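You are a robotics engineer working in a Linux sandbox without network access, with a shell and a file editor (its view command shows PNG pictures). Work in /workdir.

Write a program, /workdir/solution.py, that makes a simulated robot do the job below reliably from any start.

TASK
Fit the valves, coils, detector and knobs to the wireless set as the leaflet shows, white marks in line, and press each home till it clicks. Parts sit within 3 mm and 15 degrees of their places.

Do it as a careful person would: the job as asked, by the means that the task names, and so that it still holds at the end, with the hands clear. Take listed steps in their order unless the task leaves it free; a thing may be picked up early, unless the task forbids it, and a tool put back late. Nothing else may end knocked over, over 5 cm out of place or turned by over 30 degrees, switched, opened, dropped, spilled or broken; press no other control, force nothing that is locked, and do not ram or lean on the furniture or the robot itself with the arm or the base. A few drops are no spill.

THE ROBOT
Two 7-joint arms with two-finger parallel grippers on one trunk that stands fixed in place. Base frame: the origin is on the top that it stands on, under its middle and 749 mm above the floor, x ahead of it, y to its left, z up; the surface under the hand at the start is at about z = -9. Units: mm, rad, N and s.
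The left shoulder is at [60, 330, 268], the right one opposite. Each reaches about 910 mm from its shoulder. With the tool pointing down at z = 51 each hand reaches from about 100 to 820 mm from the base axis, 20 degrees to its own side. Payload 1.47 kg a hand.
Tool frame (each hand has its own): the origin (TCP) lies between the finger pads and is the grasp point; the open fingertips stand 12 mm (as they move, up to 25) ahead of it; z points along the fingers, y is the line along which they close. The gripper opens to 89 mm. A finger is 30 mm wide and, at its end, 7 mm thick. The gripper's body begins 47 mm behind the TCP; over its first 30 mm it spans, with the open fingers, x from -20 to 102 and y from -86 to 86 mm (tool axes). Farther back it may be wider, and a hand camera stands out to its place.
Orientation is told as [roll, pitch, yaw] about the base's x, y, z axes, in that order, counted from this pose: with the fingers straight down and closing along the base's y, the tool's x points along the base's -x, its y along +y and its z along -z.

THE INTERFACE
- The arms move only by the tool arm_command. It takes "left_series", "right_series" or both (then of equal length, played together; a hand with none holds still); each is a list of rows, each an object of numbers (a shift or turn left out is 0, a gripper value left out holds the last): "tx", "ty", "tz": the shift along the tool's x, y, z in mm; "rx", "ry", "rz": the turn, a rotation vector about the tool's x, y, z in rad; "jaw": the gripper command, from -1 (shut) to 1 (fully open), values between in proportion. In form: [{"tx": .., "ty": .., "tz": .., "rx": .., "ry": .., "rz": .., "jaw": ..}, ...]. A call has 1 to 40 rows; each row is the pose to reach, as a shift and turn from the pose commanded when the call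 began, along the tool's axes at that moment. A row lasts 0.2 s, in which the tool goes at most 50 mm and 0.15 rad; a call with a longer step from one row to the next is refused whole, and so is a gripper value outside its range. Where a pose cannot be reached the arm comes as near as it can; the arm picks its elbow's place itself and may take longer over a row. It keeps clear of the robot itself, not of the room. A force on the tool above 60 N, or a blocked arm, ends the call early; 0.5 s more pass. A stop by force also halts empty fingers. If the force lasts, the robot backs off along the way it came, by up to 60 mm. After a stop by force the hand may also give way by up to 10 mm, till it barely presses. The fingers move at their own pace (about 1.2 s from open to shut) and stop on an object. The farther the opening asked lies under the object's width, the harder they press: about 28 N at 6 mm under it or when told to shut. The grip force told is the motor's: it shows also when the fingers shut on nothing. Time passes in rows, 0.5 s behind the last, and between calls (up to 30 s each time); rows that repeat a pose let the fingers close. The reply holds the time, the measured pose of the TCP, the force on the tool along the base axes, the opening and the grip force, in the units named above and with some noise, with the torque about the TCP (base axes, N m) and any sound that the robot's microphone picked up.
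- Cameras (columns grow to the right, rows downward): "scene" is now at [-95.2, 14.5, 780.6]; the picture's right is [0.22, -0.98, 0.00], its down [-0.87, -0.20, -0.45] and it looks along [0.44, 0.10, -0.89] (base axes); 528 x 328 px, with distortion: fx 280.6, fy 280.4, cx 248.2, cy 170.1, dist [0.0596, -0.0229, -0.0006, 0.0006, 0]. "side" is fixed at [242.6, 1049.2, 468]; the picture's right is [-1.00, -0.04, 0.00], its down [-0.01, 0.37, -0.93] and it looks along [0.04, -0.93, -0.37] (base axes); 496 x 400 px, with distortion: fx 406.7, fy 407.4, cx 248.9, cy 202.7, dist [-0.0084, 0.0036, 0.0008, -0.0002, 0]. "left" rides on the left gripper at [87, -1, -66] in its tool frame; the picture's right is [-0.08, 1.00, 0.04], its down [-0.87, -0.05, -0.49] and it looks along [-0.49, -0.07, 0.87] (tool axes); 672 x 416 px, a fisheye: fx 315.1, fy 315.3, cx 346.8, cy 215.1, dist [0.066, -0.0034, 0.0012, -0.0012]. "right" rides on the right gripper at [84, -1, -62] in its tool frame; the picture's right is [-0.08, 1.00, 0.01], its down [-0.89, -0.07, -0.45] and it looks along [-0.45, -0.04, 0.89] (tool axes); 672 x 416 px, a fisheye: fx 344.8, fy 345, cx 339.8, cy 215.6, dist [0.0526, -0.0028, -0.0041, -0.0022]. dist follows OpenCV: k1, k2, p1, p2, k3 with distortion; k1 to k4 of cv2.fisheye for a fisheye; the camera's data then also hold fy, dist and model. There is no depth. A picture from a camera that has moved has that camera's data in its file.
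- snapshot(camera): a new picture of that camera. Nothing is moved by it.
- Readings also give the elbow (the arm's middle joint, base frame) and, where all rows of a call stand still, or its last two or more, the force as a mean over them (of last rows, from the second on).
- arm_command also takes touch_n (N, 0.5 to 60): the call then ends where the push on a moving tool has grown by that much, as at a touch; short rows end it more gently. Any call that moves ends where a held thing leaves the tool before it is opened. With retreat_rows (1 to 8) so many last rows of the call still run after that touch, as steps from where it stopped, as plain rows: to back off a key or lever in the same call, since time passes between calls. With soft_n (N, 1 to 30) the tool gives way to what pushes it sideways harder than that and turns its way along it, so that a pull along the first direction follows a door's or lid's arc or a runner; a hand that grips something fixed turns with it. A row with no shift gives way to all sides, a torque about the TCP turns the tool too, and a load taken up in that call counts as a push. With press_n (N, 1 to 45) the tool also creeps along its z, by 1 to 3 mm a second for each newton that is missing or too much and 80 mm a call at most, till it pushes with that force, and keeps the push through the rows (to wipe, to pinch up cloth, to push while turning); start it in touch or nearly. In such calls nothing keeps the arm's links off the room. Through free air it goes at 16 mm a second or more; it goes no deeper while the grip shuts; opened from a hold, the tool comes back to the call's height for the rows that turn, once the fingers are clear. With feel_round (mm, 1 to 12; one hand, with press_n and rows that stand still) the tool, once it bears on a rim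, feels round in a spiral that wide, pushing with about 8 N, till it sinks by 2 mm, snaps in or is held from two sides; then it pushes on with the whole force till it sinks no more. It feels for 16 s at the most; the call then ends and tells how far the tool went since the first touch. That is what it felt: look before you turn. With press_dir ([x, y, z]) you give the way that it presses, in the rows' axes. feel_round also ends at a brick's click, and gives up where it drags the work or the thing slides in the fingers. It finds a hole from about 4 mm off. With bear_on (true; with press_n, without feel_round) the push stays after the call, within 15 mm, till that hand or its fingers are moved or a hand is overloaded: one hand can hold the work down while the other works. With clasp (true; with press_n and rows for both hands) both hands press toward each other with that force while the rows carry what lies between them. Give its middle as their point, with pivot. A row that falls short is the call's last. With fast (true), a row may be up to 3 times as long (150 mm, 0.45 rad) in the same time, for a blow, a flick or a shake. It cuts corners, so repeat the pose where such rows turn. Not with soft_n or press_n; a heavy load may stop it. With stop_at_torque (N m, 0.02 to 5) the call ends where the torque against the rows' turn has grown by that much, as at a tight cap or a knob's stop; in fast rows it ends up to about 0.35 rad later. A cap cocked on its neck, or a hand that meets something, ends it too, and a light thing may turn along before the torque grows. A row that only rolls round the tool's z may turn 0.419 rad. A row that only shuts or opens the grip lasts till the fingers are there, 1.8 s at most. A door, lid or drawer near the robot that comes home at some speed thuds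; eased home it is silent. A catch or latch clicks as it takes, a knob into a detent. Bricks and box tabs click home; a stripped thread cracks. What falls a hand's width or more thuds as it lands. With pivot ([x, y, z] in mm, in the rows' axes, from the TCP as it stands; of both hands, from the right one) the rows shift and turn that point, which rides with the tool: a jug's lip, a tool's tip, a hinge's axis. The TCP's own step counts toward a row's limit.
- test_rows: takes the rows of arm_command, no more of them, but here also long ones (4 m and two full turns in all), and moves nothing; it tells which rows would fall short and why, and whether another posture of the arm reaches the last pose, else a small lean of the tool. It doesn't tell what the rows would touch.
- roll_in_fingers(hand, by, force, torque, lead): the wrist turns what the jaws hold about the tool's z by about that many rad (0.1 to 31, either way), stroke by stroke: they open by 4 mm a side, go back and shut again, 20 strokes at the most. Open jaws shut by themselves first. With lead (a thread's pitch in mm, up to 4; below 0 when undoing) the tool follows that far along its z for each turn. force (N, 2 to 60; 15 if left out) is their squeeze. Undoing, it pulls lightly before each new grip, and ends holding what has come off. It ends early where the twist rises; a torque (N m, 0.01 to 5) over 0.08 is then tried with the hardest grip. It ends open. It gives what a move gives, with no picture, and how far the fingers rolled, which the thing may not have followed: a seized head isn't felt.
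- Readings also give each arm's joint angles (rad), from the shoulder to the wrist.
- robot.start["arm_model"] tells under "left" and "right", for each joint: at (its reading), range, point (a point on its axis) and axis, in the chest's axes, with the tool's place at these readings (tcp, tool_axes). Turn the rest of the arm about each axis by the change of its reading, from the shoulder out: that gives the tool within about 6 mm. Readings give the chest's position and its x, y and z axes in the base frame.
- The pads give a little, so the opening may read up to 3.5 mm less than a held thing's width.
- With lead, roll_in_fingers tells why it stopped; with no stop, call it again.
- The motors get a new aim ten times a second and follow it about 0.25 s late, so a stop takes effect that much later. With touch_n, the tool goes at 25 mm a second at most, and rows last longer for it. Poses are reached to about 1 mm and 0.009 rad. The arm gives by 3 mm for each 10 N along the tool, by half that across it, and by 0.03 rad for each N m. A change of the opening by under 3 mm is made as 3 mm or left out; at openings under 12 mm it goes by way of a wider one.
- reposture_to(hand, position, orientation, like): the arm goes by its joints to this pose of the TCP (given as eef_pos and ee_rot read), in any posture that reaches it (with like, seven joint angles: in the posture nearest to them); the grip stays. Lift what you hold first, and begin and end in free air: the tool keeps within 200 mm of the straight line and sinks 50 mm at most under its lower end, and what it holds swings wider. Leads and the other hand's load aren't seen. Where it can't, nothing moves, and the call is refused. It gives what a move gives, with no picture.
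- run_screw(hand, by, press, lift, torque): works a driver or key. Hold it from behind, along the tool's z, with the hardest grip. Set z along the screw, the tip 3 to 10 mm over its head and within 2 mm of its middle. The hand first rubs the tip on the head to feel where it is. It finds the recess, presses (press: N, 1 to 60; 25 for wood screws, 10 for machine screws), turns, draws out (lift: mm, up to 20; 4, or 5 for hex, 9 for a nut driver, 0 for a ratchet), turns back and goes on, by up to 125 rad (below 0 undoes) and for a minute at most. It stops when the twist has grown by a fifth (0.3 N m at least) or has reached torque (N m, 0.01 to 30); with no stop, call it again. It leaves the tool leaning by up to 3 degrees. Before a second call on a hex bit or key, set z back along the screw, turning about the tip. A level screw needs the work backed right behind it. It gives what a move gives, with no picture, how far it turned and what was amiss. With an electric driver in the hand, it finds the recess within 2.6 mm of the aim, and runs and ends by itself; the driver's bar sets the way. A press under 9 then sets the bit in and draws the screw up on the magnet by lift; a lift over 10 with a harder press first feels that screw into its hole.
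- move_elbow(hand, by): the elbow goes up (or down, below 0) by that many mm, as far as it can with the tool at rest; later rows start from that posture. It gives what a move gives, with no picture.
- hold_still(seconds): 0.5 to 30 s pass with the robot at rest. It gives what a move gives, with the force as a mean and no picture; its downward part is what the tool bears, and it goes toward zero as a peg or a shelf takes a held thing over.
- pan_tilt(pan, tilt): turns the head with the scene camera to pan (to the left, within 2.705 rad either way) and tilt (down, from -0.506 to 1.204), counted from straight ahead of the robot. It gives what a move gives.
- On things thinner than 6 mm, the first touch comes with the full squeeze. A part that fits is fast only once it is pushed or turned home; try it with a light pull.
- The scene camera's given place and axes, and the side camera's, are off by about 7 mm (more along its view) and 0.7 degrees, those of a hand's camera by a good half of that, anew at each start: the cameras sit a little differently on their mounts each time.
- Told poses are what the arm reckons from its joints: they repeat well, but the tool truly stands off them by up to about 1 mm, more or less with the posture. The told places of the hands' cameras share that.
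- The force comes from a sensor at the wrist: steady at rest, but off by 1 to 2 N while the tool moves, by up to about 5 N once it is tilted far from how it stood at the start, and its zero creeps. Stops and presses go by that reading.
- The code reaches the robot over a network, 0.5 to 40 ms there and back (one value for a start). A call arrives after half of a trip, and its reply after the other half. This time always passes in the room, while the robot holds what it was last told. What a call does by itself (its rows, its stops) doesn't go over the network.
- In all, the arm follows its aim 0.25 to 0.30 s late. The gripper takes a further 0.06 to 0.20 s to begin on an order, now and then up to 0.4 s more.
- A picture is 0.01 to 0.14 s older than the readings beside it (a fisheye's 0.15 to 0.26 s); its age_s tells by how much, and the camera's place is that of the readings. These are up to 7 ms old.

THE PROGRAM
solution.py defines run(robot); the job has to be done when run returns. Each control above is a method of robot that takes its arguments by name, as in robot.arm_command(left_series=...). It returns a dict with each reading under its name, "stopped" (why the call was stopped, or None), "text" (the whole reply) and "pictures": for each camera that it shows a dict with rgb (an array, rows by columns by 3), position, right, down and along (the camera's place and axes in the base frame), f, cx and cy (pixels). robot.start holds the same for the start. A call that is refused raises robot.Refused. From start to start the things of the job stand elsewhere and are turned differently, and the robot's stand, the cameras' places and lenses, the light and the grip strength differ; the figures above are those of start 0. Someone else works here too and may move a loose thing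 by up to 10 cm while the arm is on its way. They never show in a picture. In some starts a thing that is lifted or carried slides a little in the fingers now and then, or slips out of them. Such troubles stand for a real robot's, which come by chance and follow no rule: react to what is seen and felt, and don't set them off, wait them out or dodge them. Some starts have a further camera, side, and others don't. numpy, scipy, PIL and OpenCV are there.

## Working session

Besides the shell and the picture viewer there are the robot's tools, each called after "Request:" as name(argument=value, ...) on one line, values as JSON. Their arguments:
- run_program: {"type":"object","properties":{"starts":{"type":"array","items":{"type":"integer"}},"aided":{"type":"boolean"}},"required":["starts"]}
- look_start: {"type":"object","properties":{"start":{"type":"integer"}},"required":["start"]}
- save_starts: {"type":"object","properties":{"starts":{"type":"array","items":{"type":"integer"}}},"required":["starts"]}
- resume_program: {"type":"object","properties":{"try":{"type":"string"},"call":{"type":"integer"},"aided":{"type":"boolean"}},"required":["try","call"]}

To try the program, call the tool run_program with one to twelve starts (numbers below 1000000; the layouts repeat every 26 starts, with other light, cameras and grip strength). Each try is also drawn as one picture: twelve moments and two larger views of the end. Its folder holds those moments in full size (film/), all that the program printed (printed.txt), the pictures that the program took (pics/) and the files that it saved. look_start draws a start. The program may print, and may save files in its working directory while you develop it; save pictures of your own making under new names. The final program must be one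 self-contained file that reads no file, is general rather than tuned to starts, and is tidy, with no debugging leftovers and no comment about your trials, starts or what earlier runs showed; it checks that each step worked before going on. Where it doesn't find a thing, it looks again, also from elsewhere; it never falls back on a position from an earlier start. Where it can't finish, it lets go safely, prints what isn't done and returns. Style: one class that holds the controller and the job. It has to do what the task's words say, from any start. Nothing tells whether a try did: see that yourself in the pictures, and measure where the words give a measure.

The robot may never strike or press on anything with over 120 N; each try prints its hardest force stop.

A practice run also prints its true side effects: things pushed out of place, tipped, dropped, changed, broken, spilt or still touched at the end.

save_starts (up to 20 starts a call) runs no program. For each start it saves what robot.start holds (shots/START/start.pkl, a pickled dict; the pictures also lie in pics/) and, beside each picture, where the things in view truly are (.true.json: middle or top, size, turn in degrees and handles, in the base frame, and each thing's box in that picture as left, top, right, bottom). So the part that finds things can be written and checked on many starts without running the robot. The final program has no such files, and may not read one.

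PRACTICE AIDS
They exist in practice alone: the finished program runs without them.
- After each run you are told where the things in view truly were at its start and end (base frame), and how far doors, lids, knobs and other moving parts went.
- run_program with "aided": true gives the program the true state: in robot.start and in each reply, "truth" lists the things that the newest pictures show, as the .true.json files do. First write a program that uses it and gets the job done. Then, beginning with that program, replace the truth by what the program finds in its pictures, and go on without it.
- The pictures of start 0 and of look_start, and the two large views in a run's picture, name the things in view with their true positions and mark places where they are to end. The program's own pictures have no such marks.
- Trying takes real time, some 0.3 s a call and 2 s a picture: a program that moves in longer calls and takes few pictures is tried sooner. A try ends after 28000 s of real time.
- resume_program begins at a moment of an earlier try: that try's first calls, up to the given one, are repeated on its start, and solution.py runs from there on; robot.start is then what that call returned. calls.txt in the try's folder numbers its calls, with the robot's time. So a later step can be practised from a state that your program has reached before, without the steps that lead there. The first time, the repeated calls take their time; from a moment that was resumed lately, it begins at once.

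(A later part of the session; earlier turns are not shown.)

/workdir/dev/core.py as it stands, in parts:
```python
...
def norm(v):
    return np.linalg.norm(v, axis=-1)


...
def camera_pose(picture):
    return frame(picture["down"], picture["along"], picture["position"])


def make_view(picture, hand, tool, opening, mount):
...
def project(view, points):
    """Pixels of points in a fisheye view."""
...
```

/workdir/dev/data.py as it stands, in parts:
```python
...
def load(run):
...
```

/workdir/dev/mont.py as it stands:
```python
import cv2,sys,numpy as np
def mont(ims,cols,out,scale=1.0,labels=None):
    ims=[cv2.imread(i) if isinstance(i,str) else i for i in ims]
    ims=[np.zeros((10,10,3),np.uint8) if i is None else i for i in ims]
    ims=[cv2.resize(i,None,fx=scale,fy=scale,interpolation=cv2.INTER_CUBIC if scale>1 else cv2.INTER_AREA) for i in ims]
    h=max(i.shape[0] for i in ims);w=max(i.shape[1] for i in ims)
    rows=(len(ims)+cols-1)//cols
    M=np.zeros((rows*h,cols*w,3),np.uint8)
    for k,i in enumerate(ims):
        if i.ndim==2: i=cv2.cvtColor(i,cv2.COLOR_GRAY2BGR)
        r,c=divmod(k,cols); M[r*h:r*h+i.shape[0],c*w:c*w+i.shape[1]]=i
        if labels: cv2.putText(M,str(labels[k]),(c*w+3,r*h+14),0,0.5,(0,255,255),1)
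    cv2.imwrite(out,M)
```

```bash
cd /workdir; cat src/b1_things.py src/c_arm.py src/d_const.py
```

```text
# ---------------------------------------------------------------- the things, at nominal size

# Lightness, red over green and yellow over blue, as logarithms against the table top.
TONE_AXES = np.float32([[0.3, 0.3, 0.3], [0.9, -0.9, 0], [0.5, 0.5, -1]])
TONES = {"white": (0.4, 0, -0.1), "black": (-0.82, 0, -0.1), "deck": (-0.55, 0, -0.12),
         "red": (-0.5, 0.85, 0.4), "yellow": (-0.25, 0.1, 1.15), "green": (-0.5, -0.7, -0.05),
         "blue": (-0.38, -0.35, -0.92), "orange": (-0.35, 0.45, 0.62), "purple": (-0.5, 0.24, -0.55),
         "brown": (-0.52, 0.27, 0.24), "wood": (-0.07, 0.15, 0.3), "brass": (-0.25, 0.15, 0.55),
         "glass": (-0.18, 0, 0), "mirror": (-0.3, 0, -0.05), "metal": (-0.35, -0.02, -0.1),
         "tube": (-0.08, 0, -0.1), "hole": (-0.7, 0, 0)}
VALVE_SOCKETS = {"red": (-56, 44, 0), "yellow": (6, 44, 0), "green": (68, 44, 0), "blue": (130, 44, 0)}
PLUG_SOCKETS = {"white": (-56, -36, 12.7), "purple": (-125, -36, 12.7), "orange": (-125, 44, 12.7)}
DIALS = (14, -38, 0), (130, -38, 0)
SMALL_SHAFT = (72, -38, 0)
COIL_RADII = {"purple": 23, "orange": 29}
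DECK_HEIGHT = 66.8


def solid(material, points, edged=True, hides=True):
    """A convex piece of a thing: edged if its outline shows, hides if it covers what is behind."""
    return Record(material=material, points=points, edged=edged,
                  faces=faces_of(points) if hides else None)


def mark(material, points):
    return solid(material, points, hides=False)


def scaled(model, scale):
    return [solid(piece.material, piece.points * scale, piece.edged, piece.faces is not None)
            for piece in model]


def set_model():
    """The set, from the middle of its deck, with y towards the row of valves."""
    model = [solid("deck", box((0, 0, -0.3), (336, 166, 0.2)), edged=False, hides=False)]
    for colour, at in VALVE_SOCKETS.items():
        model += [mark(colour, lathe([(24.5, 0.2)], at)),
                  solid("black", lathe([(18, 0), (18, 16.2)], at, sides=16), edged=False),
                  mark("white", lathe([(18.5, 16.7)], at)), mark("black", lathe([(15.4, 16.8)], at)),
                  mark("white", box(at - 23.2 * Y + 0.4 * Z, (2.6, 13.9, 0)))]
    for colour, at in PLUG_SOCKETS.items():
        pin = 16 if colour == "white" else 9
        model.append(solid(colour, box(at - 6.35 * Z, (2 * pin + 22, 22, 12.7), 0.5)))
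        model += [mark("black", lathe([(2.25, 0.05)], at + x * X, sides=12)) for x in (-pin, pin)]
    for at in DIALS:
        model.append(mark("white", np.array([(0, 23.45, 0), (-4.3, 32.2, 0), (4.3, 32.2, 0)]) + at))
        model += [mark("white", apply(turn(deg(angle) * Z), box(26 * Y, (1.2, 4.3, 0))) + at)
                  for angle in range(-120, 121, 15) if angle]
    return model


def pins(half_span):
    return [solid("brass", lathe([(2, 0), (2, -10), (1.2, -12)], x * X, sides=12))
            for x in (-half_span, half_span)]


def tuning_knob_model():
    return [solid("black", lathe([(22, 0), (22, 3), (20.5, 4.6), (14, 5.7)])),
            solid("black", lathe([(13.6, 5.5), (13.6, 23), (12.8, 24)])),
            mark("white", box((0, 6, 24.2), (2.6, 9.5, 0))),
            mark("white", box((0, 18.2, 5.6), (2.6, 8.1, 0)))]


def small_knob_model():
    return [solid("brown", lathe([(12, 0), (12, 21.4), (8, 23.4)]))]


def detector_model():
    posts = [solid("brass", box((x, 0, 23.5), (5, 16, 19), 0.8)) for x in (-17.5, 17.5)]
    tube = solid("tube", lathe([(7, -15), (7, 15)], 24 * Z, axis=0, sides=12), edged=False)
    return [solid("black", box(7 * Z, (50, 18, 14), 0.8)), tube] + posts + pins(16)


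def coil_model(colour, radius):
    middle, half = (radius + 12) * Z, 6 + radius / 15
    ring = [(radius - 0.6, -half), (radius, 1 - half), (radius, half - 1), (radius - 0.6, half)]
    holes = [mark("hole", lathe([(radius - 12, 1.01 * y)], middle, axis=1)) for y in (-half, half)]
    return [solid(colour, lathe(ring, middle, axis=1)),
            solid("black", box(7 * Z, (34, 18, 14), 0.8))] + holes + pins(9)


def valve_model(colour):
    bulb = [(13.3, 30), (17.5, 54), (18, 60), (17.8, 66), (15.6, 73), (13, 77), (8, 81), (2, 83)]
    return [solid(colour, lathe([(13.3, 0), (14.8, 1.5), (14.8, 30)])),
            solid("mirror", lathe(bulb[4:], sides=24), edged=False),
            solid("metal", lathe([(6.8, 43), (6.8, 69)], sides=12)),
            mark("glass", lathe(bulb, sides=24))]


def resting(hull, tilt, turns, height=0.0, axis=X):
    """Poses in which a thing rests at a height, so tilted, with its middle over the origin."""
    tipped = turn(deg(tilt) * axis)
    points = apply(tipped, hull)
    foot = np.r_[(points.min(0) + points.max(0))[:2] / 2, points[:, 2].min() - height]
    return turn(np.outer(turns, Z)) @ shift(-foot) @ tipped


def make_thing(name, model, scale, rests, edgewise=(), **more):
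    model = scaled(model, scale)
    points = np.concatenate([piece.points for piece in model])
    outward = unit(grid(*[(-1, -0.4, 0, 0.4, 1)] * 3))
    hull = points[np.unique((points @ outward.T).argmax(0))]
    return Record(name=name, model=model, hull=hull, middle=(hull.min(0) + hull.max(0)) / 2,
                  rests=[resting(hull, *rest) for rest in rests], pose=None, astray=False,
                  edgewise=[resting(hull, tilt, circle(18), axis=Y) for tilt in edgewise], **more)


def stands(thing):
    return thing.pose[2, 2] > 0.9


def times_missed(part, place):
    """How often the fingers have failed to take a part at a place."""
    return sum(norm(place - at) < 15 for at in part.missed_at)


def make_blocks(scale):
    turns = circle(30) / 2
    return [make_thing("valve block", [solid("wood", box(0, (125, 130, 12)))], scale, [(0, turns)]),
            make_thing("coil block", [solid("wood", box(0, (150, 80, 20)))], scale,
                       [(0, turns), (90, turns)])]


def grips_for(model, width, waist, sides, leans, bites, twists=(0,)):
    """Tool poses in a part's frame that grip its waist, and a cost for how poor a grip each is."""
    lean, twist, bite, slide = grid(deg(leans), deg(twists), bites, (-10, -5, 0, 5, 10)).T[..., None]
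    tip = tip_ahead(width)
    poses = (shift(waist * Z) @ turn(twist * Y) @ turn(lean * X) @ frame(X, -Z, 0)
             @ shift(slide * X + (bite - tip) * Z))
    pads = grid(np.linspace(-15, 15, 7), (-width / 2 - 2, width / 2 + 2), tip - np.arange(0, 30, 5))
    palm = grid((-18, 0, 18), (-20, 0, 20), [-45])
    points = apply(poses, np.r_[pads, palm])
    bodies = [faces_of(piece.points) for piece in model if np.ptp(piece.points, axis=0).min() > 0]
    free = np.all([distance_to(faces, points).min(1) > 1.5 for faces in bodies], 0)
    cost = 0.004 * slide ** 2 + 0.03 * (max(bites) - bite) ** 2 + abs(twist)
    poses = turn(np.outer(circle(sides), Z))[:, None] @ poses[free]
    return Record(width=width, waist=waist, poses=poses.reshape(-1, 4, 4), cost=np.tile(cost[free, 0], sides))


def squaring(grips):
    """For each grip the turn about the part's axis that brings it to the upper side of the lying part."""
    closing = grips[:, :3, 1] * np.where(grips[:, 2:3, 0] > 0, -1, 1)
    return turn(np.outer(-np.arctan2(closing[:, 1], closing[:, 0]), Z))


def fingertip_poses(opening):
    """Tool poses in which the fingertips touch the origin from above."""
    leans = turn(deg(grid((0, -20, 20), (0, -20, 20, -40, 40, -55, 55), [0])))
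    poses = (frame(heading(circle(12)), -Z, 0)[:, None] @ leans).reshape(-1, 4, 4)
    return poses @ shift(np.sign(poses[:, 2, :3].round(2)) * (15, 7 + opening / 2, tip_ahead(opening)))


def probes():
    """Spots at which to feel for a seat: across and along the line in which the fingers close."""
    spots = grid(range(-4, 5), range(-2, 3)) @ [[1.7, 0], [0.85, 1.5]]
    return spots[np.argsort(norm(spots * (1, 1.6)), kind="stable")[:21]]


def varied(grips, cost, count=10):
    """Indices of the cheapest grips, no two of them turned alike."""
    order = np.argsort(cost)[:np.isfinite(cost).sum()]
    first = np.unique((20 * grips[order, :3, :3]).round().astype(int), axis=0, return_index=True)[1]
    return order[np.sort(first)[:count]]


def make_parts(scale):
    """The parts in the leaflet's order, each with its seat on the deck and how deep it enters.

    rests are the ways in which a part can lie, and rocks tells from what tilt it settles into
    some of them; edgewise are the tilts at which a fallen plug may stay on a narrow side.
    A knob has a second kind of grip, for when it lies upside down.
    """
    def part(name, model, rests, seat, entry, *grips, rocks=(), edgewise=()):
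        kind = name.split()[1]
        thing = make_thing(name, model, scale, rests, edgewise, kind=kind, seat=shift(scale * np.array(seat)),
                           entry=scale * entry, marked=kind == "valve" or name == "tuning knob",
                           fitted=False, seated=False, moves=0, misses=0, missed_at=[],
                           rocks=rocks, trouble="it came loose or was not reached")
        thing.grip_kinds = [grips_for(thing.model, scale * width, scale * waist, *ways)
                            for width, waist, *ways in grips]
        thing.grips = thing.grip_kinds[0]
        return thing

    def either_way(*angles):
        return np.unique(np.outer((-1, 1), angles))

    upright, upside_down, in_block = (0, [0]), (180, [0]), (0, circle(12) / 2, 8 * scale)
    from_top = 12, either_way(0, 15, 30, 45, 55, 70, 90), (-1, 1, 3, 5, 7)
    from_foot = 12, either_way(125, 135, 145, 155, 179), (-1, 1, 3, 5, 7)
    plug_ways = 2, (-120, -90, -70, -55, -45, -35, -25, 0, 25, 55, 70, 90, 120), (4, 7, 10)
    valve_ways = 24, (-115, -90, -70, -55, -40, -25, 0, 25, 45, 70, 90, 115), (3, 7, 11)
    parts = [part("tuning knob", tuning_knob_model(), [(0, circle(18)), (110, circle(18)), upside_down],
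                  at + Z, 13.3, (27, 16, *from_top), (44, 1.5, *from_foot), rocks=[45]) for at in DIALS]
    parts += [part("small knob", small_knob_model(), [upright, (90, circle(6) / 2)],
                   SMALL_SHAFT + Z, 13.3, (24, 14, *from_top), (24, 9, *from_foot), rocks=[25, 110]),
              part("crystal detector", detector_model(), [(90, circle(24)), in_block],
                   PLUG_SOCKETS["white"], 12, (40, 26, *plug_ways), edgewise=[100, 180])]
    parts += [part(colour + " coil", coil_model(colour, radius), [(91.2, circle(24)), in_block],
                   PLUG_SOCKETS[colour], 12, (2 * radius, radius + 12, *plug_ways, either_way(0, 25, 50)),
                   edgewise=[76]) for colour, radius in COIL_RADII.items()]
    return parts + [part(colour + " valve", valve_model(colour), [(87, circle(24)), upright], at, 16.7,
                         (36, 61, *valve_ways)) for colour, at in VALVE_SOCKETS.items()]


# ---------------------------------------------------------------- the arms

def make_arm(start, hand):
    """An arm's joints, and a stock of natural postures from which to solve for a pose."""
    model, chest = start["arm_model"][hand], np.array(start["chest position"])
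    axes = unit(model["axis"])
    tool = np.array(model["tool_axes"])
    arm = Record(at=np.array(model["at"]), limits=np.array(model["range"]).T, axes=axes,
                 spin=np.array([np.cross(np.eye(3), axis) for axis in axes]),
                 points=np.array(model["point"] + [model["tcp"]]) + chest,
                 tool=frame(tool[1], tool[2], 0)[:3, :3])
    stock = np.random.default_rng(0).uniform([-2.8, -1.0, -1.1, 0.4, -2.6, -1.5, 0],
                                             [2.8, 1.5, 1.1, 3.1, 2.6, 2.9, 0], (40000, 7))
    pose = forward(arm, stock)[0]
    useful = (pose[:, 2, 2] < 0.3) & (pose[:, 2, 3] > -60) & (pose[:, 2, 3] < 550)
    arm.stock, arm.index = stock[useful], cKDTree(posture_key(pose[useful]))
    return arm


def posture_key(poses):
    return np.c_[apply(poses, -240 * Z), 200 * poses[:, :3, 2]]


def forward(arm, postures):
    """Tool poses, joint places and joint axes for an array of postures."""
    angles = (postures - arm.at)[..., None, None]
    rotation = np.tile(np.eye(3), (len(postures), 1, 1))
    places, axes = [np.tile(arm.points[0], (len(postures), 1))], []
    for j, spin in enumerate(arm.spin):
        axes.append(rotation @ arm.axes[j])
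        rotation = rotation @ (np.eye(3) + np.sin(angles[:, j]) * spin
                               + (1 - np.cos(angles[:, j])) * (spin @ spin))
        places.append(places[-1] + rotation @ (arm.points[j + 1] - arm.points[j]))
    pose = shift(places.pop())
    pose[:, :3, :3] = rotation @ arm.tool
    return pose, np.stack(places, 1), np.stack(axes, 1)


def solve_arm(arm, poses, seeds, steps=8, relax=0):
    """Postures near the seeds that reach the poses, and which of them do.

    Over the first relax steps the spare joint eases towards an upright elbow and away
    from the joints' ends.
    """
    postures = np.array(seeds, float)
    low, high = arm.limits + [[0.03], [-0.03]]
    for step in range(steps + 1):
        tool, places, axes = forward(arm, postures)
        error = np.c_[(poses - tool)[:, :3, 3] / 300, rotation_of(poses @ inverse(tool))]
        if step == steps:
            return postures, norm(error) < 0.003
        error *= np.minimum(1, 0.5 / (norm(error) + 1e-9))[:, None]
        columns = np.concatenate([np.cross(axes, tool[:, None, :3, 3] - places) / 300, axes], 2)
        jacobian = columns.transpose(0, 2, 1)
        ease = np.zeros_like(postures)
        if step < relax:
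            ease = 0.7 * (np.clip(postures, low + 0.3, high - 0.3) - postures)
            ease -= postures * [0, 0, 0.25, 0, 0.05, 0, 0]
        rest = error[..., None] - jacobian @ ease[..., None]
        change = columns @ np.linalg.solve(jacobian @ columns + 1e-3 * np.eye(6), rest)
        postures = np.clip(postures + ease + change[..., 0], low, high)


def stock_seeds(arm, poses, count):
    """For each pose so many stock postures near it, the last joint rolled to suit."""
    seeds = arm.stock[arm.index.query(posture_key(poses), count)[1].ravel()]
    tool, _, axes = forward(arm, seeds)
    have, want = tool[:, :3, 0], np.repeat(poses[:, :3, 0], count, 0)
    seeds[:, 6] = np.arctan2((np.cross(have, want) * axes[:, 6]).sum(1), (have * want).sum(1))
    return seeds


def tip_ahead(opening):
    """How far the fingertips stand ahead of the TCP: the fingers swing on 55 mm links."""
    return np.sqrt(55.0 ** 2 - (opening / 2 - 9.0) ** 2) - 30.0


def hand_balls(opening, closing_to, camera):
    """The gripper as rows of (x, y, z, radius, comfortable clearance) in the tool frame."""
    half, tip, knuckle = opening / 2, tip_ahead(closing_to), tip_ahead(opening)
    balls = []
    for side in (-1, 1):
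        for x in (-15, -5, 5, 15):
            balls += [(x, side * y, z, 0, 5) for y, z in (
                (closing_to / 2 + 2, tip), (half, tip), (half + 7.5, knuckle),
                (half + 8.5, knuckle - 12), (half + 11, knuckle - 25), (half + 14, knuckle - 36))]
        for x in (-8, 8):
            balls += [(x, side * (half + 12), knuckle - 46, 10, 6),
                      (x, side * (half + 28), knuckle - 61, 14, 8),
                      (x, side * (half / 2 + 40), -72, 16, 8)]
        balls += [(0, side * 28, -69, 23, 10), (0, side * 26, -95, 33, 10), (0, side * 15, -125, 41, 12),
                  (-56, side * 15, -88, 6, 8), (-56, side * 15, -119, 6, 8)]
    balls += [(0, 0, -69, 23, 10), (-42, 0, -104, 20, 8), (0, 0, -165, 45, 15), (0, 0, -210, 47, 20),
              (0, 0, -250, 50, 25)]
    housing = apply(camera, -10 * Z)
    balls += [(*housing, 24, 10), (*(housing + [35, 0, -140]) / 2, 16, 10)]
    return np.array(balls, float)


def link_balls(places, axes):
    """Middles, radii and comfortable clearances of balls that cover wrist, forearm and elbow."""
    shoulder, elbow, wrist = places[:, 1], places[:, 3], places[:, 5]
    back = axes[:, 4] * np.sign(((elbow - wrist) * axes[:, 4]).sum(1))[:, None]
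    middles = [wrist + 32 * axes[:, 5], wrist - 32 * axes[:, 5], wrist + 70 * back,
               wrist + 140 * back, wrist + 210 * back, (wrist + 250 * back + elbow) / 2,
               elbow, (shoulder + elbow) / 2]
    return np.stack(middles, 1), np.array([54, 54, 72, 66, 66, 75, 85, 80.0]), np.full(8, 30.0)


def obstacle(name, points):
    return Record(name=name, points=points, faces=faces_of(points),
                  low=points.min(0), high=points.max(0))


def capsule(a, b, radius):
    ball = lathe(radius * heading(deg(np.arange(-75, 76, 30)))[:, :2], sides=12)
    return np.r_[ball + a, ball + b]


def trunk_obstacles(arms, pan, berth=0):
    """The post that carries the head and the columns under the shoulders, widened by a berth."""
    post = [lathe([(58, -12), (58, 50)], sides=12), lathe([(38 + berth, 50), (38 + berth, 100)], sides=12),
            box((15, 0, 112), (130, 46, 34)), capsule((-10, 0, 140), (-140, 0, 780), 34 + berth)]
    found = [obstacle("post", apply(turn(pan * Z), points)) for points in post]
    for hand, arm in arms.items():
        shoulder = arm.points[0]
        foot = shoulder * [1, 1, 0]
        collar = lathe([(65, -12), (65, 14), (55, 30)], foot, sides=12)
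        column = np.r_[lathe([(55 + 0.73 * berth, 30)], foot + 0.7 * berth * X),
                       lathe([(55 + berth, 0)], shoulder)]
        cap = capsule(shoulder, shoulder, 65 + berth)
        found += [obstacle(hand, points) for points in (collar, cap, column)]
    return found


def slimmed(thing, middles, radii):
    """An obstacle, made so much smaller that it touches none of some balls."""
    room = (distance_to(thing.faces, middles) - radii).min()
    return Record(**{**vars(thing), "faces": thing.faces + (0, 0, 0, max(2 - room, 0))})


def crowding(middles, radii, comfort, obstacles, margin):
    """A cost for how near each row of balls comes to the obstacles; infinite within margin."""
    slack = np.full(middles.shape[:2], np.inf)
    reach = (radii + comfort + np.max(margin))[:, None]
    low, high = middles - reach, middles + reach
    row_low, row_high = low.min(1), high.max(1)
    for thing in obstacles:
        rows = np.flatnonzero(((row_low < thing.high) & (row_high > thing.low)).all(1))
        row, ball = np.nonzero(((low[rows] < thing.high) & (high[rows] > thing.low)).all(2))
        near = rows[row], ball
        slack[near] = np.minimum(slack[near], distance_to(thing.faces, middles[near]) - radii[ball])
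    cost = (np.clip(1 - slack / comfort, 0, 1) ** 2).max(1)
    return np.where(slack.min(1) < margin, np.inf, 4 * cost)


# ---------------------------------------------------------------- the job

PARKED = np.array([-1.45, -0.25, 0.0, 1.8, 0.0, 1.6, 0.0])
# What the left camera looks at in a survey (x, y, the picture's turn); the right one mirrors it.
SURVEY = [(150, 540, 270), (480, 520, 270), (760, 330, 180), (720, 0, 180), (450, 200, 180),
          (380, -40, 90), (250, 230, 90), (110, 90, 180)]
LIFT, RUNG, HOVER, PLAY = 55.0, 40.0, 12.0, 4.5
```

```bash
cd /workdir/dev; cat > tmp.py <<'E'
from mont import mont
import glob,os
fs=sorted(glob.glob('/workdir/runs/033_start442/pics/*.png'),key=lambda f:int(os.path.basename(f).split('_')[0]))
fs=[f for f in fs if 270<int(os.path.basename(f).split('_')[0])<365]
mont(fs[:20],4,'/workdir/v/a.png',0.7,[os.path.basename(f) for f in fs])
E
python3 tmp.py
```

```text
(no output)
```

View /workdir/v/a.png

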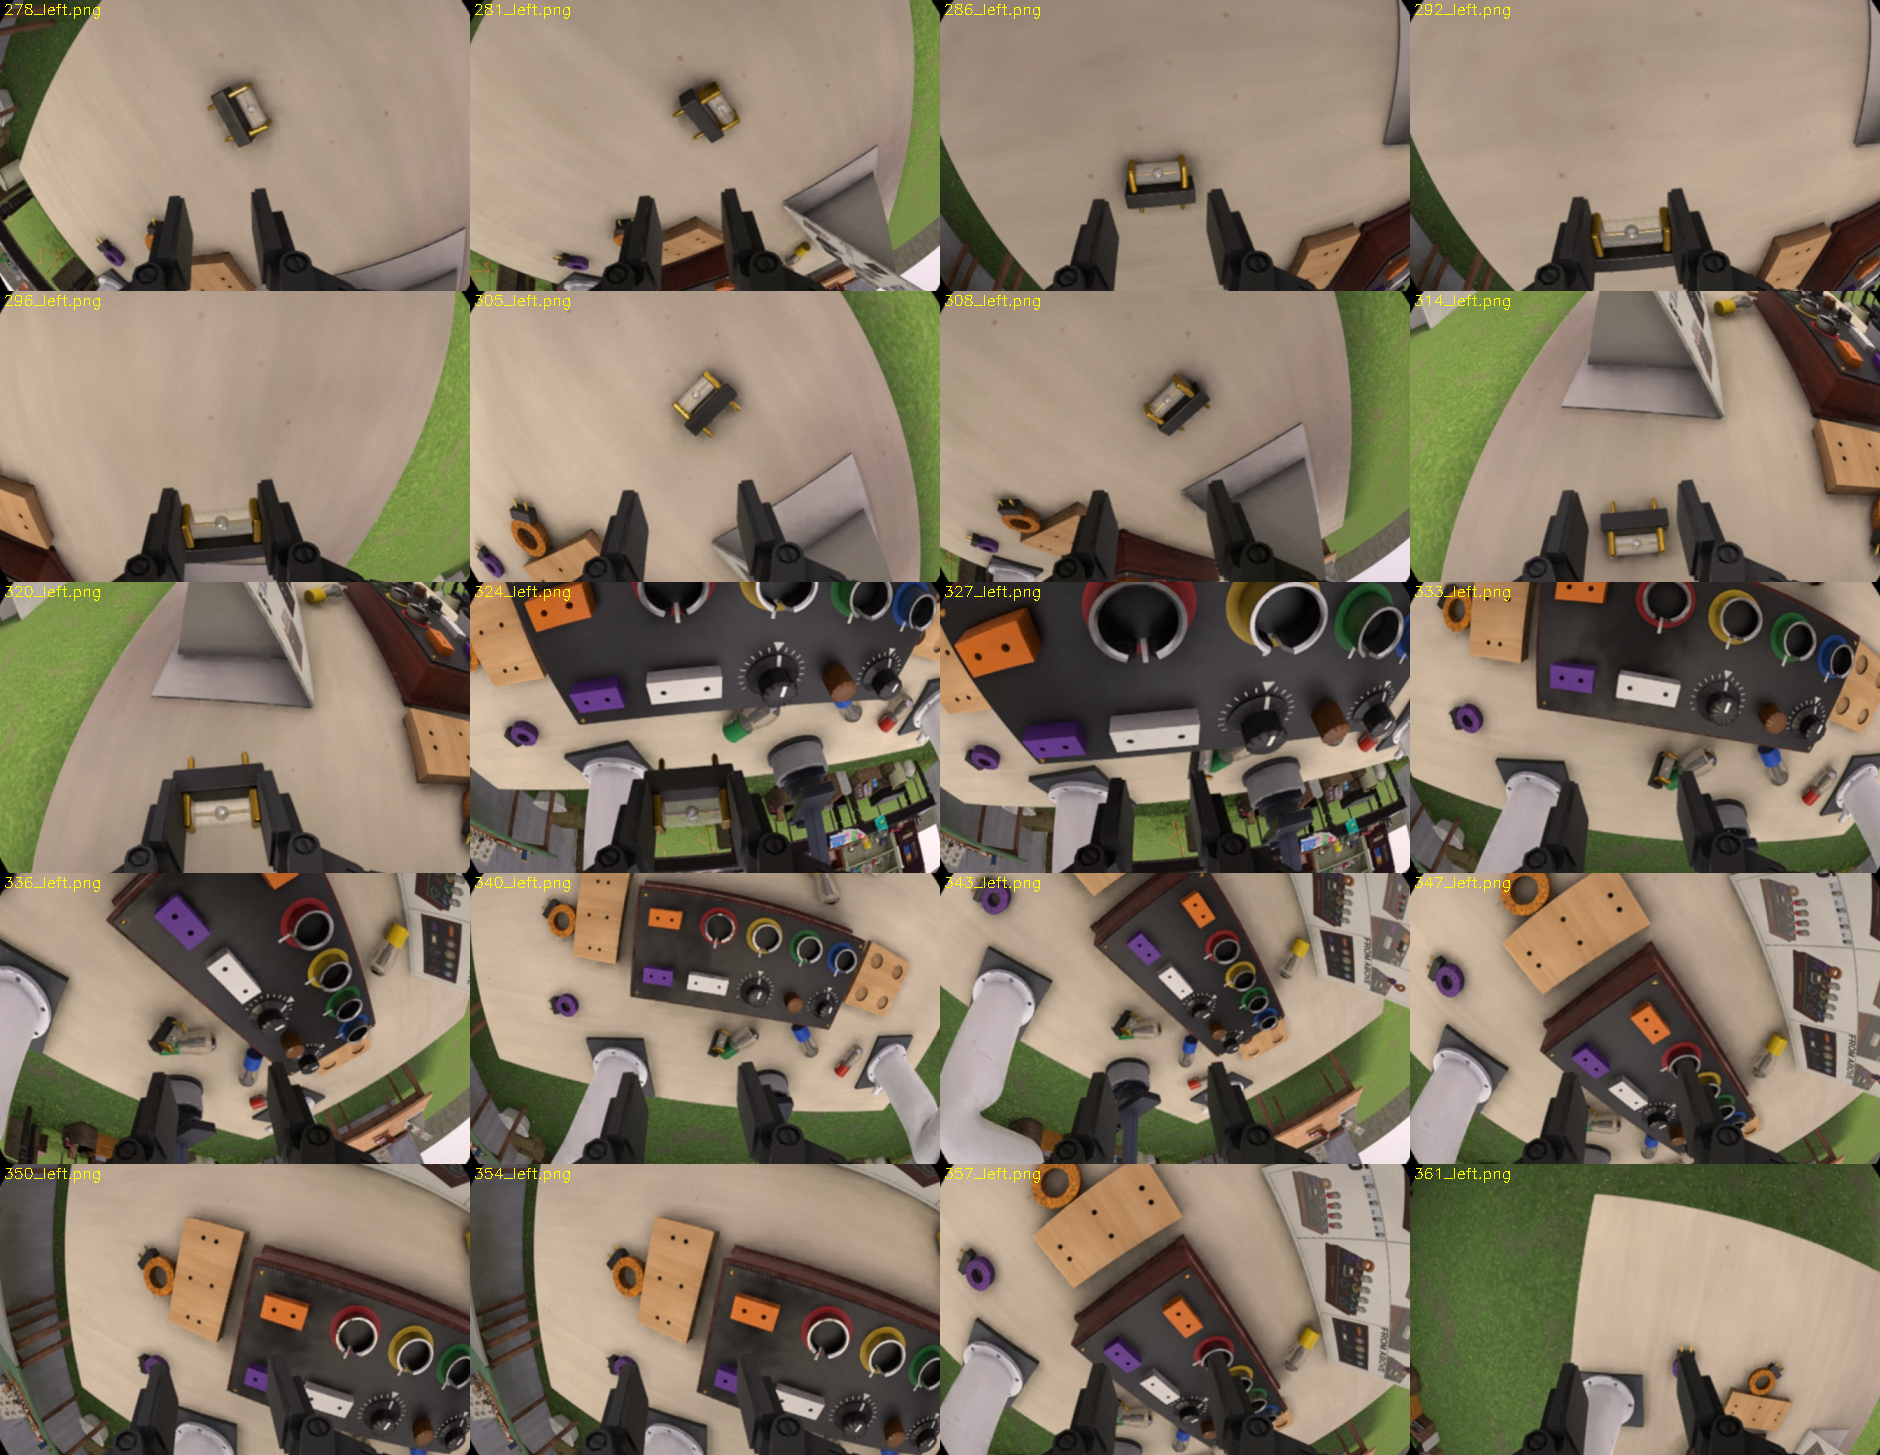

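```bash
cd /workdir/dev; cat ../runs/033_start442/pics/340_left.json; cat > tmp.py <<'E'
from data import *
import json
fs=sorted(glob.glob('/workdir/runs/033_start442/pics/*.png'),key=lambda f:int(os.path.basename(f).split('_')[0]))
ims=[];L=[]
P=np.array([149,117,18.])
for f in fs:
    n=int(os.path.basename(f).split('_')[0])
    if n<330: continue
    p=json.load(open(f[:-3]+'json')); im=cv2.imread(f); p['rgb']=im[...,::-1]
    v=make_view(p,'left',camera_pose(p),50,np.eye(4))
    u=project(v,P[None])[0]; d=norm(P-v.camera[:3,3])
    if 40<u[0]<630 and 40<u[1]<370 and d<420:
        r=int(45*315/d); x,y=u.astype(int); c=im[max(y-r,0):y+r,max(x-r,0):x+r]
        ims.append(cv2.resize(c,(200,200),interpolation=cv2.INTER_CUBIC)); L.append(f'{n} {d:.0f}')
mont(ims,8,'/workdir/v/a.png',1,L)
E
python3 tmp.py
```

```text
{"position": [423.1, 135.0, 378.2], "right": [0.0017, -1.0, -0.0003], "down": [-0.8485, -0.0015, 0.5292], "along": [-0.5292, -0.0006, -0.8485], "f": 350.0, "cx": 338.7, "cy": 212.7, "fy": 350.2, "dist": [0.0065, -0.0107, -0.0042, -0.0018], "model": "fisheye", "age_s": 0.243}
```

View /workdir/v/a.png

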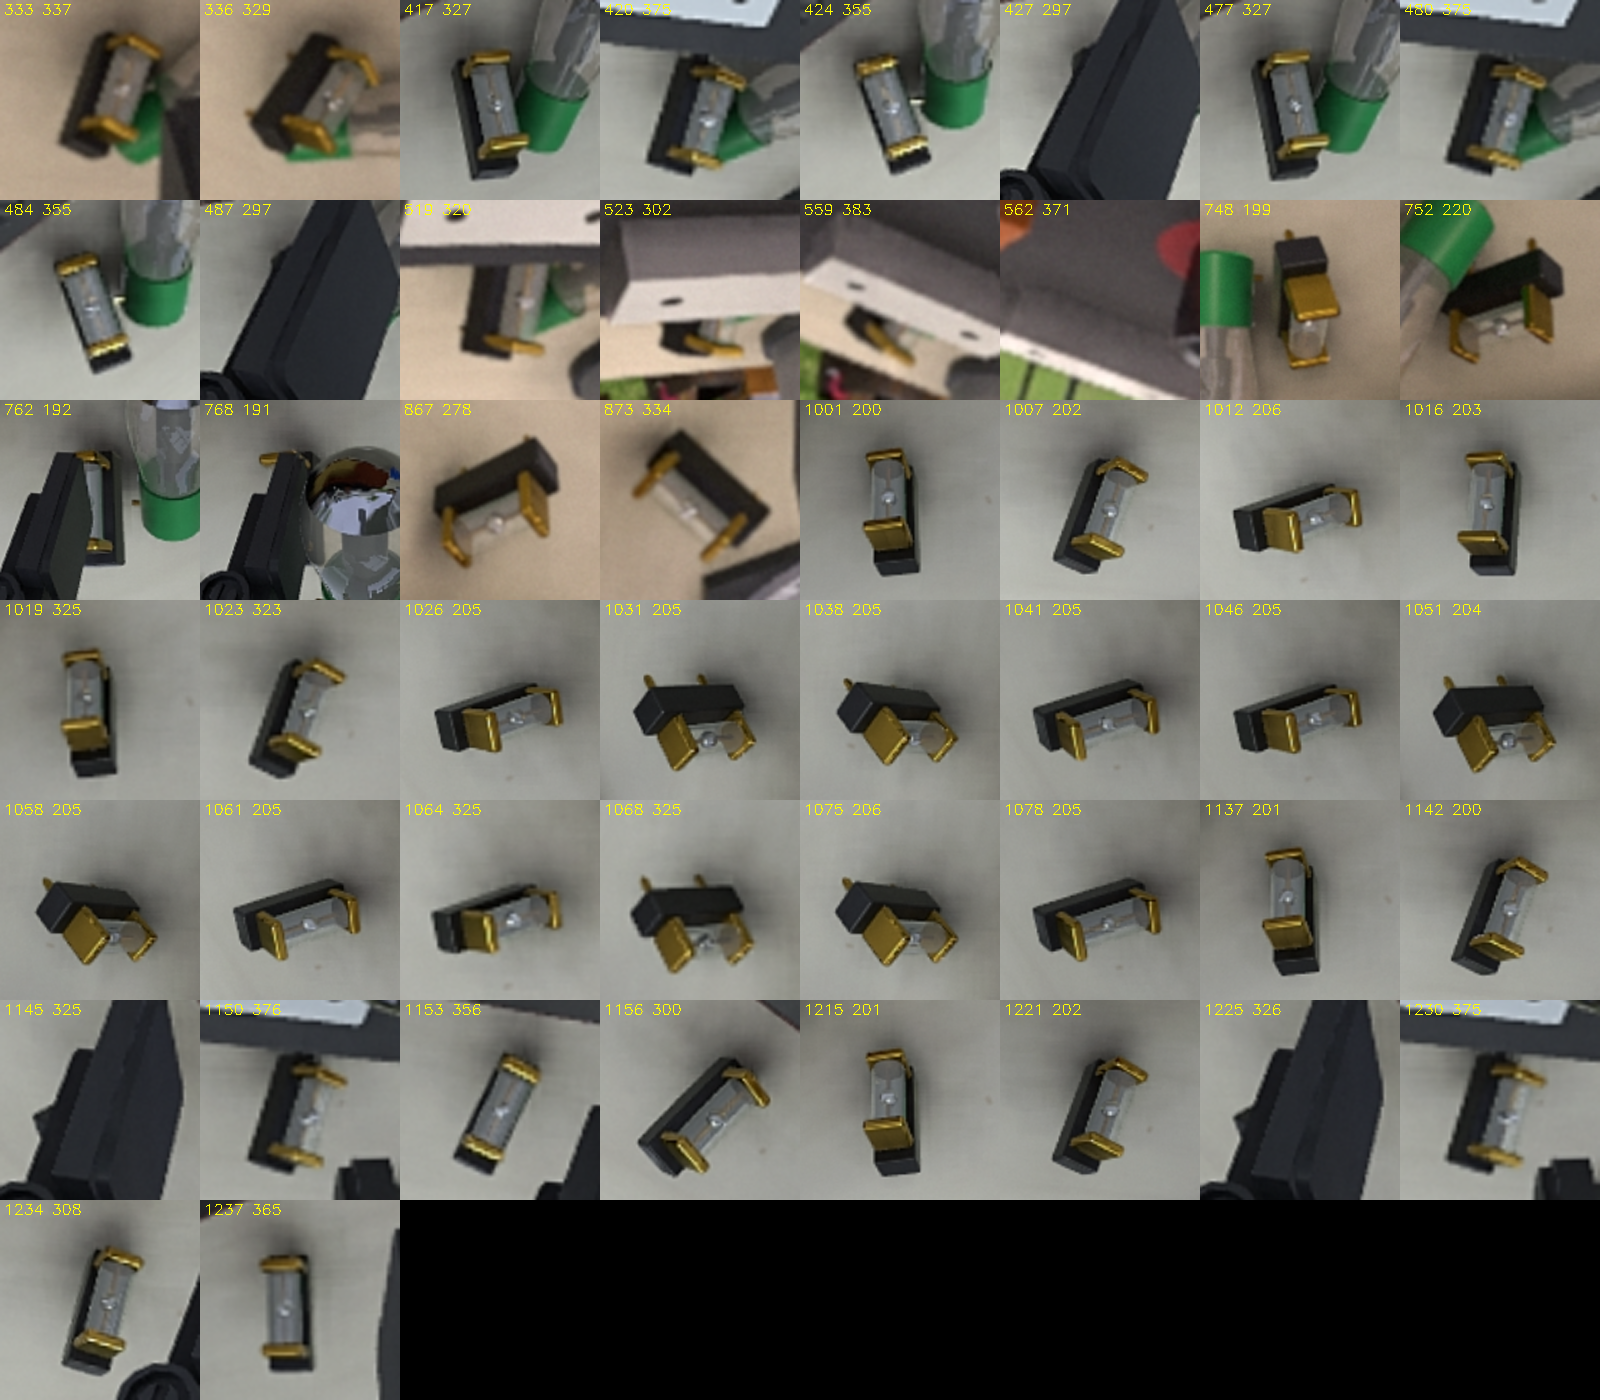

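```bash
cd /workdir; cat src/e_motion.py; cat dev/ed.py
```

```text
class WirelessSetJob:
    """The controller and the job. A step that fails raises RuntimeError."""

    def __init__(self, robot):
        self.robot = robot
        self.reading = robot.start
        self.arms = {hand: make_arm(robot.start, hand) for hand in HANDS}
        self.aim = {hand: self.tool(hand) for hand in HANDS}
        self.told_mount = {hand: inverse(self.tool(hand)) @ camera_pose(self.picture(hand))
                           for hand in HANDS}
        self.mount = dict(self.told_mount)
        self.random = np.random.default_rng(1)
        self.table = -5.0
        self.scale = 1.0
        self.deck = self.top = self.plan = None
        self.set_checked = False
        self.dead_ends = 0
        self.mishaps = []
        self.furniture = []
        self.parts = []
        self.views = []
        self.held = None

    # ------------------------------------------------------------ readings and calls

    def tool(self, hand):
        pose = shift(self.reading[hand + "_eef_pos"])
        pose[:3, :3] = Rotation.from_euler("xyz", self.reading[hand + "_ee_rot"]).as_matrix()
        return pose @ FINGERS_DOWN

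    def posture(self, hand):
        return np.array(self.reading[hand + "_joint angles"])

    def opening(self, hand):
        return float(np.clip(self.reading[hand + "_gripper_width"], 0, FULL_OPENING))

    def picture(self, camera):
        return self.robot.snapshot(camera=camera)["pictures"][camera]

    def force(self, hand):
        return np.array(self.reading.get(hand + "_mean force", self.reading[hand + "_contact_force"]))

    def call(self, control, **arguments):
        """Uses a control, keeps its readings and listens; returns why it stopped early, if it did."""
        self.reading = getattr(self.robot, control)(**arguments)
        hands = np.array([self.tool(hand) for hand in HANDS])
        for sound in self.reading.get("heard", "").split(", "):
            home = sound in ("snap", "click")
            parts = [part for part in self.parts if part.fitted != home]
            if parts and (home or sound == "pop"):
                nearest = min(parts, key=lambda part: norm((self.deck @ part.seat - hands)[:, :2, 3]).min())
                nearest.fitted = home
        return self.reading["stopped"]

    def series(self, hand, poses):
        change = inverse(self.aim[hand]) @ poses
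        rows = np.c_[change[:, :3, 3], rotation_of(change)].tolist()
        return {hand + "_series": [dict(zip(("tx", "ty", "tz", "rx", "ry", "rz"), row)) for row in rows]}

    def follow(self, hand, poses, **options):
        """Leads the tool through some poses; returns why it stopped early, if it did."""
        stopped = self.call("arm_command", **self.series(hand, poses), **options)
        distance, angle = apart(self.tool(hand), poses[-1])
        strayed = max(distance, 100 * angle) > 3 + 1.2 * norm(self.force(hand))
        self.aim[hand] = self.tool(hand) if stopped or strayed or "press_n" in options else poses[-1]
        return stopped

    def move(self, hand, pose, step=40.0, rest=0, **options):
        """Moves the tool along a straight line and lets it rest there for so many rows."""
        change = inverse(self.aim[hand]) @ pose
        way, rotation = change[:3, 3], rotation_of(change)
        count = int(min(max(norm(way) / step, norm(rotation) / 0.12), 34)) + 1
        done = np.minimum(np.arange(1, count + rest + 1) / count, 1)[:, None]
        return self.follow(hand, self.aim[hand] @ shift(done * way) @ turn(done * rotation), **options)

    def lifted(self, poses, height):
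        """Tool poses raised by a height; at the foot of a column they also draw away from it."""
        way = height * Z
        for arm in self.arms.values():
            away = (poses[..., :3, 3] - arm.points[0]) * (1, 1, 0)
            way = way + unit(away) * np.clip(120 - norm(away), 0, 0.8 * height)[..., None]
        return shift(way) @ poses

    def rise(self, hand, height, **options):
        return self.move(hand, self.lifted(self.aim[hand], height), **options)

    def set_jaw(self, hand, opening):
        jaw = float(np.clip(2 * opening / FULL_OPENING - 1, -1, 1))
        if self.call("arm_command", **{hand + "_series": [{"jaw": jaw}] * 2}):
            self.aim[hand] = self.tool(hand)

    # ------------------------------------------------------------ keeping clear

    def obstacles(self, hand, without=None):
        """All that this hand has to keep clear of while the other arm is parked."""
        other = OTHER[hand]
        places = forward(self.arms[other], PARKED[None])[1][0]
        found = trunk_obstacles(self.arms, self.reading["head pan, tilt"][0], berth=22)
        found.append(obstacle(other, capsule(places[1] - 60 * Z, places[3], 140)))
        found += self.furniture
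        return found + [obstacle(part.name, apply(part.pose, part.hull)) for part in self.parts
                        if part.pose is not None and part is not without]

    def hand_cost(self, poses, balls, obstacles, margin=1.0):
        middles = apply(poses, balls[:, :3])
        cost = crowding(middles, balls[:, 3], balls[:, 4], obstacles, margin)
        lowest = (middles[..., 2] - 1.1 * balls[:, 3]).min(1)
        return np.where(lowest < self.table + margin, np.inf, cost)

    def link_cost(self, hand, postures, obstacles, margin=1.0):
        """A cost for how near the links come to things; infinite where they would touch."""
        middles, radii, comfort = link_balls(*forward(self.arms[hand], postures)[1:])
        cost = crowding(middles, radii, comfort, [thing for thing in obstacles if thing.name != hand], margin)
        return np.where((middles[..., 2] - radii).min(1) < self.table + 10, np.inf, cost)

    def posture_cost(self, hand, postures):
        """A cost for awkward postures; infinite where the arm would meet itself or reach backward."""
        arm = self.arms[hand]
        tool, places, axes = forward(arm, postures)
        middles, radii, _ = link_balls(places, axes)
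        wrist, camera = places[:, 5], (tool @ self.mount[hand])[:, None, :3, 3]
        from_column = norm((wrist - arm.points[0])[:, :2])
        room = np.minimum(postures - arm.limits[0], arm.limits[1] - postures)
        cost = 2 * (np.clip(1 - room / 0.2, 0, 1) ** 2).sum(1)
        cost += 3 * np.clip([-0.7, 0.9, 0.4] - postures[:, 1::2], 0, 0.8).sum(1)
        cost += 0.3 * postures[:, 2] ** 2 + 0.1 * postures[:, 4] ** 2
        cost += 15 * np.maximum(postures[:, 3] - 2.9, 0)
        cost += np.clip([170 - from_column, 50 - wrist[:, 0]], 0, None).sum(0) / 20
        for failed_hand, failed in self.mishaps:
            cost += 5 * (failed_hand == hand) * np.exp(-(norm(postures - failed) / 0.5) ** 2)
        cramped = (from_column < 125) | (wrist[:, 0] < -20) | (postures[:, 3] > 3.08)
        return np.where(cramped | ((norm(middles - camera) - radii).min(1) < 25), np.inf, cost)

    def arm_cost(self, hand, postures, obstacles, margin=1.0):
        return self.link_cost(hand, postures, obstacles, margin) + self.posture_cost(hand, postures)

    def reach(self, hand, poses, balls, obstacles, above=0.0, margin=1.0):
        """For each pose a cost, and the posture that high above it from which to go down."""
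        cost = self.hand_cost(poses, balls, obstacles, margin)
        postures = np.zeros((len(poses), 7))
        free = np.flatnonzero(np.isfinite(cost))
        if len(free):
            arm, tries = self.arms[hand], 3
            low = np.repeat(poses[free], tries, 0)
            found, good = solve_arm(arm, low, stock_seeds(arm, poses[free], tries), 10, 6)
            extra = np.where(good, self.arm_cost(hand, found, obstacles, margin), np.inf)
            best = extra.reshape(-1, tries).argmin(1) + tries * np.arange(len(free))
            found, extra = found[best], extra[best]
            if above:
                high = self.lifted(poses[free], above)
                found, good = solve_arm(arm, high, found, 4)
                extra = np.maximum(extra, self.arm_cost(hand, found, obstacles, margin))
                extra[~good] = np.inf
                extra += 3 * np.isinf(self.hand_cost(shift(2 * RUNG * Z) @ high, balls, obstacles, margin))
                cost[free] = np.maximum(cost[free], self.hand_cost(high, balls, obstacles, margin))
            cost[free] += extra
            postures[free] = found
        return cost, postures

    def balls_for(self, hand, part):
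        """The gripper as it closes on a part or lets it go."""
        return hand_balls(part.grips.width + 2 * PLAY, part.grips.width, self.mount[hand])

    def balls_now(self, hand):
        """The gripper as it is now, with what it holds."""
        balls = hand_balls(self.opening(hand), self.opening(hand), self.mount[hand])
        if self.held and self.held.hand == hand:
            load = apply(self.held.grip, self.held.part.hull)
            balls = np.r_[balls, np.c_[load, np.tile([0, 5], (len(load), 1))]]
        return balls

    # ------------------------------------------------------------ travelling

    def way_is_free(self, hand, a, b, balls, obstacles, least, most=38):
        """Whether the arm keeps clear between two postures: by least at the ends, by most in between."""
        postures = np.linspace(a, b, int(max(abs(b - a) * [40, 40, 30, 30, 20, 20, 8])) + 3)
        poses = forward(self.arms[hand], postures)[0]
        gone = norm(postures[:, None] - [a, b]).min(1)
        margin = np.minimum(least + 70 * gone, most)
        return (poses[:, 2, 3].max() < 580 and poses[:, 0, 3].min() > poses[[0, -1], 0, 3].min(initial=0) - 30
                and np.isfinite(self.hand_cost(poses, balls, obstacles, margin)).all()
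                and np.isfinite(self.link_cost(hand, postures, obstacles, margin / 2)).all()
                and np.isfinite(self.posture_cost(hand, postures))[gone > 0.2].all())

    def ladder(self, hand, posture, balls, obstacles):
        """A posture and those straight above it, as far as the tool is free to rise."""
        arm, rungs = self.arms[hand], [posture]
        pose = forward(arm, posture[None])[0]
        while len(rungs) < 8 and pose[0, 2, 3] < 480:
            pose = self.lifted(pose, RUNG)
            found, good = solve_arm(arm, pose, rungs[-1:], 5)
            cost = self.hand_cost(pose, balls, obstacles, -2) + self.link_cost(hand, found, obstacles, -6)
            if not good[0] or np.isinf(cost[0]):
                break
            rungs.append(found[0])
        return rungs

    def surroundings(self, hand, goal):
        """The gripper and the obstacles for a trip, cut back so that both its ends are free."""
        balls = self.balls_now(hand)
        tools, *joints = forward(self.arms[hand], np.array([self.posture(hand), goal]))
        gripper, links = (apply(tools, balls[:, :3]), balls[:, 3]), link_balls(*joints)[:2]
        obstacles = [slimmed(thing, *gripper) for thing in self.obstacles(hand)]
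        return balls, [thing if thing.name == hand else slimmed(thing, *links) for thing in obstacles]

    def routes(self, hand, goal):
        """Yields free routes to a posture, each as a height to rise and postures to pass."""
        arm, (balls, obstacles) = self.arms[hand], self.surroundings(hand, goal)
        ladders = [self.ladder(hand, end, balls, obstacles) for end in (self.posture(hand), goal)]
        for least in 14, 0:
            trees = [[(RUNG * i, [rung]) for i, rung in enumerate(ladder)] for ladder in ladders]
            pairs = sorted(itertools.product(*trees), key=lambda pair: pair[0][0] + pair[1][0])
            for (rise, a), (_, b) in pairs:
                if self.way_is_free(hand, a[0], b[0], balls, obstacles, least):
                    yield rise, b
            for spread in np.linspace(0.03, 0.5, 300):
                (rise, a), (drop, b) = (tree[self.random.integers(len(tree))] for tree in trees)
                via = a[-1] + self.random.random() * (b[-1] - a[-1])
                via[0] -= self.random.random() * max(via[0], 0)
                via[1:6] += self.random.random() * self.random.integers(2, size=5) * (PARKED - via)[1:6]
                via = np.clip(via + self.random.normal(0, spread, 7), *(arm.limits + [[0.1], [-0.1]]))
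                if (not self.way_is_free(hand, via, via, balls, obstacles, 30)
                        or self.posture_cost(hand, via[None])[0] > 2 + 10 * spread):
                    continue
                from_a, from_b = (self.way_is_free(hand, end[-1], via, balls, obstacles, least)
                                  for end in (a, b))
                if from_a and from_b:
                    yield rise, a[1:] + [via] + b[::-1]
                trees[0] += [(rise, a + [via])] * bool(from_a and len(a) < 10 * spread)
                trees[1] += [(drop, b + [via])] * bool(from_b and len(b) < 10 * spread)

    def glide(self, hand, goal):
        """Leads the tool along the way that it takes when the joints go evenly to a posture."""
        start = self.posture(hand)
        poses = forward(self.arms[hand], np.linspace(start, goal, int(abs(goal - start).sum() / 0.04) + 2))[0]
        for stretch in np.array_split(poses, len(poses) // 40 + 1):
            if "short by" in self.robot.test_rows(**self.series(hand, stretch))["text"]:
                return None
            stopped = self.follow(hand, stretch)
            if stopped:
                return stopped
        return None

    def swing(self, hand, goal):
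        """Goes to a posture in hops in which the tool goes nearly straight; tells if it got there.

        Each hop is checked anew, since the arm may have picked another elbow place than was planned.
        """
        def free():
            return self.way_is_free(hand, self.posture(hand), goal, *self.surroundings(hand, goal), -8, 15)

        postures = np.linspace(self.posture(hand), goal, 13)
        poses = forward(self.arms[hand], postures)[0]
        path = poses[:, :3, 3]
        bulge = norm(path - np.linspace(path[0], path[-1], 13)).max()
        if bulge > 110 or path[:, 2].min() < path[[0, -1], 2].min() - 30:
            if not (free() and self.swing(hand, postures[6])):
                return False
        if not free():
            say("REPLAN", hand)  # DEV
            return False
        try:
            stopped = self.call("reposture_to", hand=hand, position=path[-1].tolist(), like=goal.tolist(),
                                orientation=roll_pitch_yaw(poses[-1] @ FINGERS_DOWN).tolist())
        except self.robot.Refused:
            stopped = self.glide(hand, goal)
        self.aim[hand] = self.tool(hand)
        if stopped:
            raise RuntimeError(f"the {hand} arm {stopped}")
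        return apart(self.tool(hand), poses[-1], 100 * X)[0] < 10

    def travel(self, hand, goal):
        """Brings an arm to a posture through free air."""
        if abs(goal - PARKED)[:6].max() > 0:
            self.park(OTHER[hand])
        pose = forward(self.arms[hand], goal[None])[0][0]
        for failures in range(5):
            height, postures = next(itertools.islice(self.routes(hand, goal), 2 * failures, None), (0, []))
            if not postures:
                break
            if height:
                self.rise(hand, height)
            if all(self.swing(hand, posture) for posture in postures):
                if postures[-1] is not goal:
                    self.move(hand, pose, step=25)
                if apart(self.tool(hand), pose)[0] < 8:
                    self.dead_ends = 0
                    return
                break
        self.mishaps.append((hand, goal))
        self.dead_ends += 1
        if self.dead_ends > 20:
            raise TimeoutError(f"the {hand} arm is stuck")
        raise RuntimeError(f"the {hand} arm finds no way to its goal")

    def park(self, hand):
        now = self.posture(hand)
        if abs(now - PARKED)[:6].max() > 0.35:
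            self.travel(hand, np.r_[PARKED[:6], np.clip(now[6], -2.8, 2.8)])

    def viewpoints(self, hand, target, ways, distance, rolls=circle(8)):
        """Costs and postures for seeing a target along each way, the picture turned by each roll."""
        ways, downs = np.repeat(unit(ways), len(rolls), 0), np.tile(heading(rolls), (len(ways), 1))
        cameras = frame(downs, ways, target - distance * ways) @ turn(deg(-8) * X)
        cost, postures = self.reach(hand, cameras @ inverse(self.mount[hand]), self.balls_now(hand),
                                    self.obstacles(hand), margin=15)
        for thing in self.obstacles(hand):
            if distance_to(thing.faces, target) > 5:
                cost[hidden_by(thing.faces, target, cameras[:, :3, 3])] = np.inf
        return cost + 0.4 * abs(postures - self.posture(hand)).max(1), postures

import glob
def sub(a,b,count=1):
    hits=[f for f in glob.glob('/workdir/src/*.py') if a in open(f).read()]
    n=sum(open(f).read().count(a) for f in hits)
    assert n==count or (count==0 and n),(n,a)
    for f in hits: s=open(f).read(); open(f,'w').write(s.replace(a,b))
def swap(name,text):
    """replace a whole def (function or method) by text"""
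    import re
    ind='    ' if text.startswith('    ') or name.startswith('.') else ''; name=name.lstrip('.')
    for f in glob.glob('/workdir/src/*.py'):
        s=open(f).read(); m=re.search(r'^%sdef %s\(.*?(?=\n+(?:^%s\S|^\S|\Z))'%(ind,name,ind),s,re.S|re.M)
        if m:
            rest=s[m.end():]
            open(f,'w').write(s[:m.start()]+(text.rstrip('\n')+rest if text else rest.lstrip('\n'))); return
    raise KeyError(name)
```

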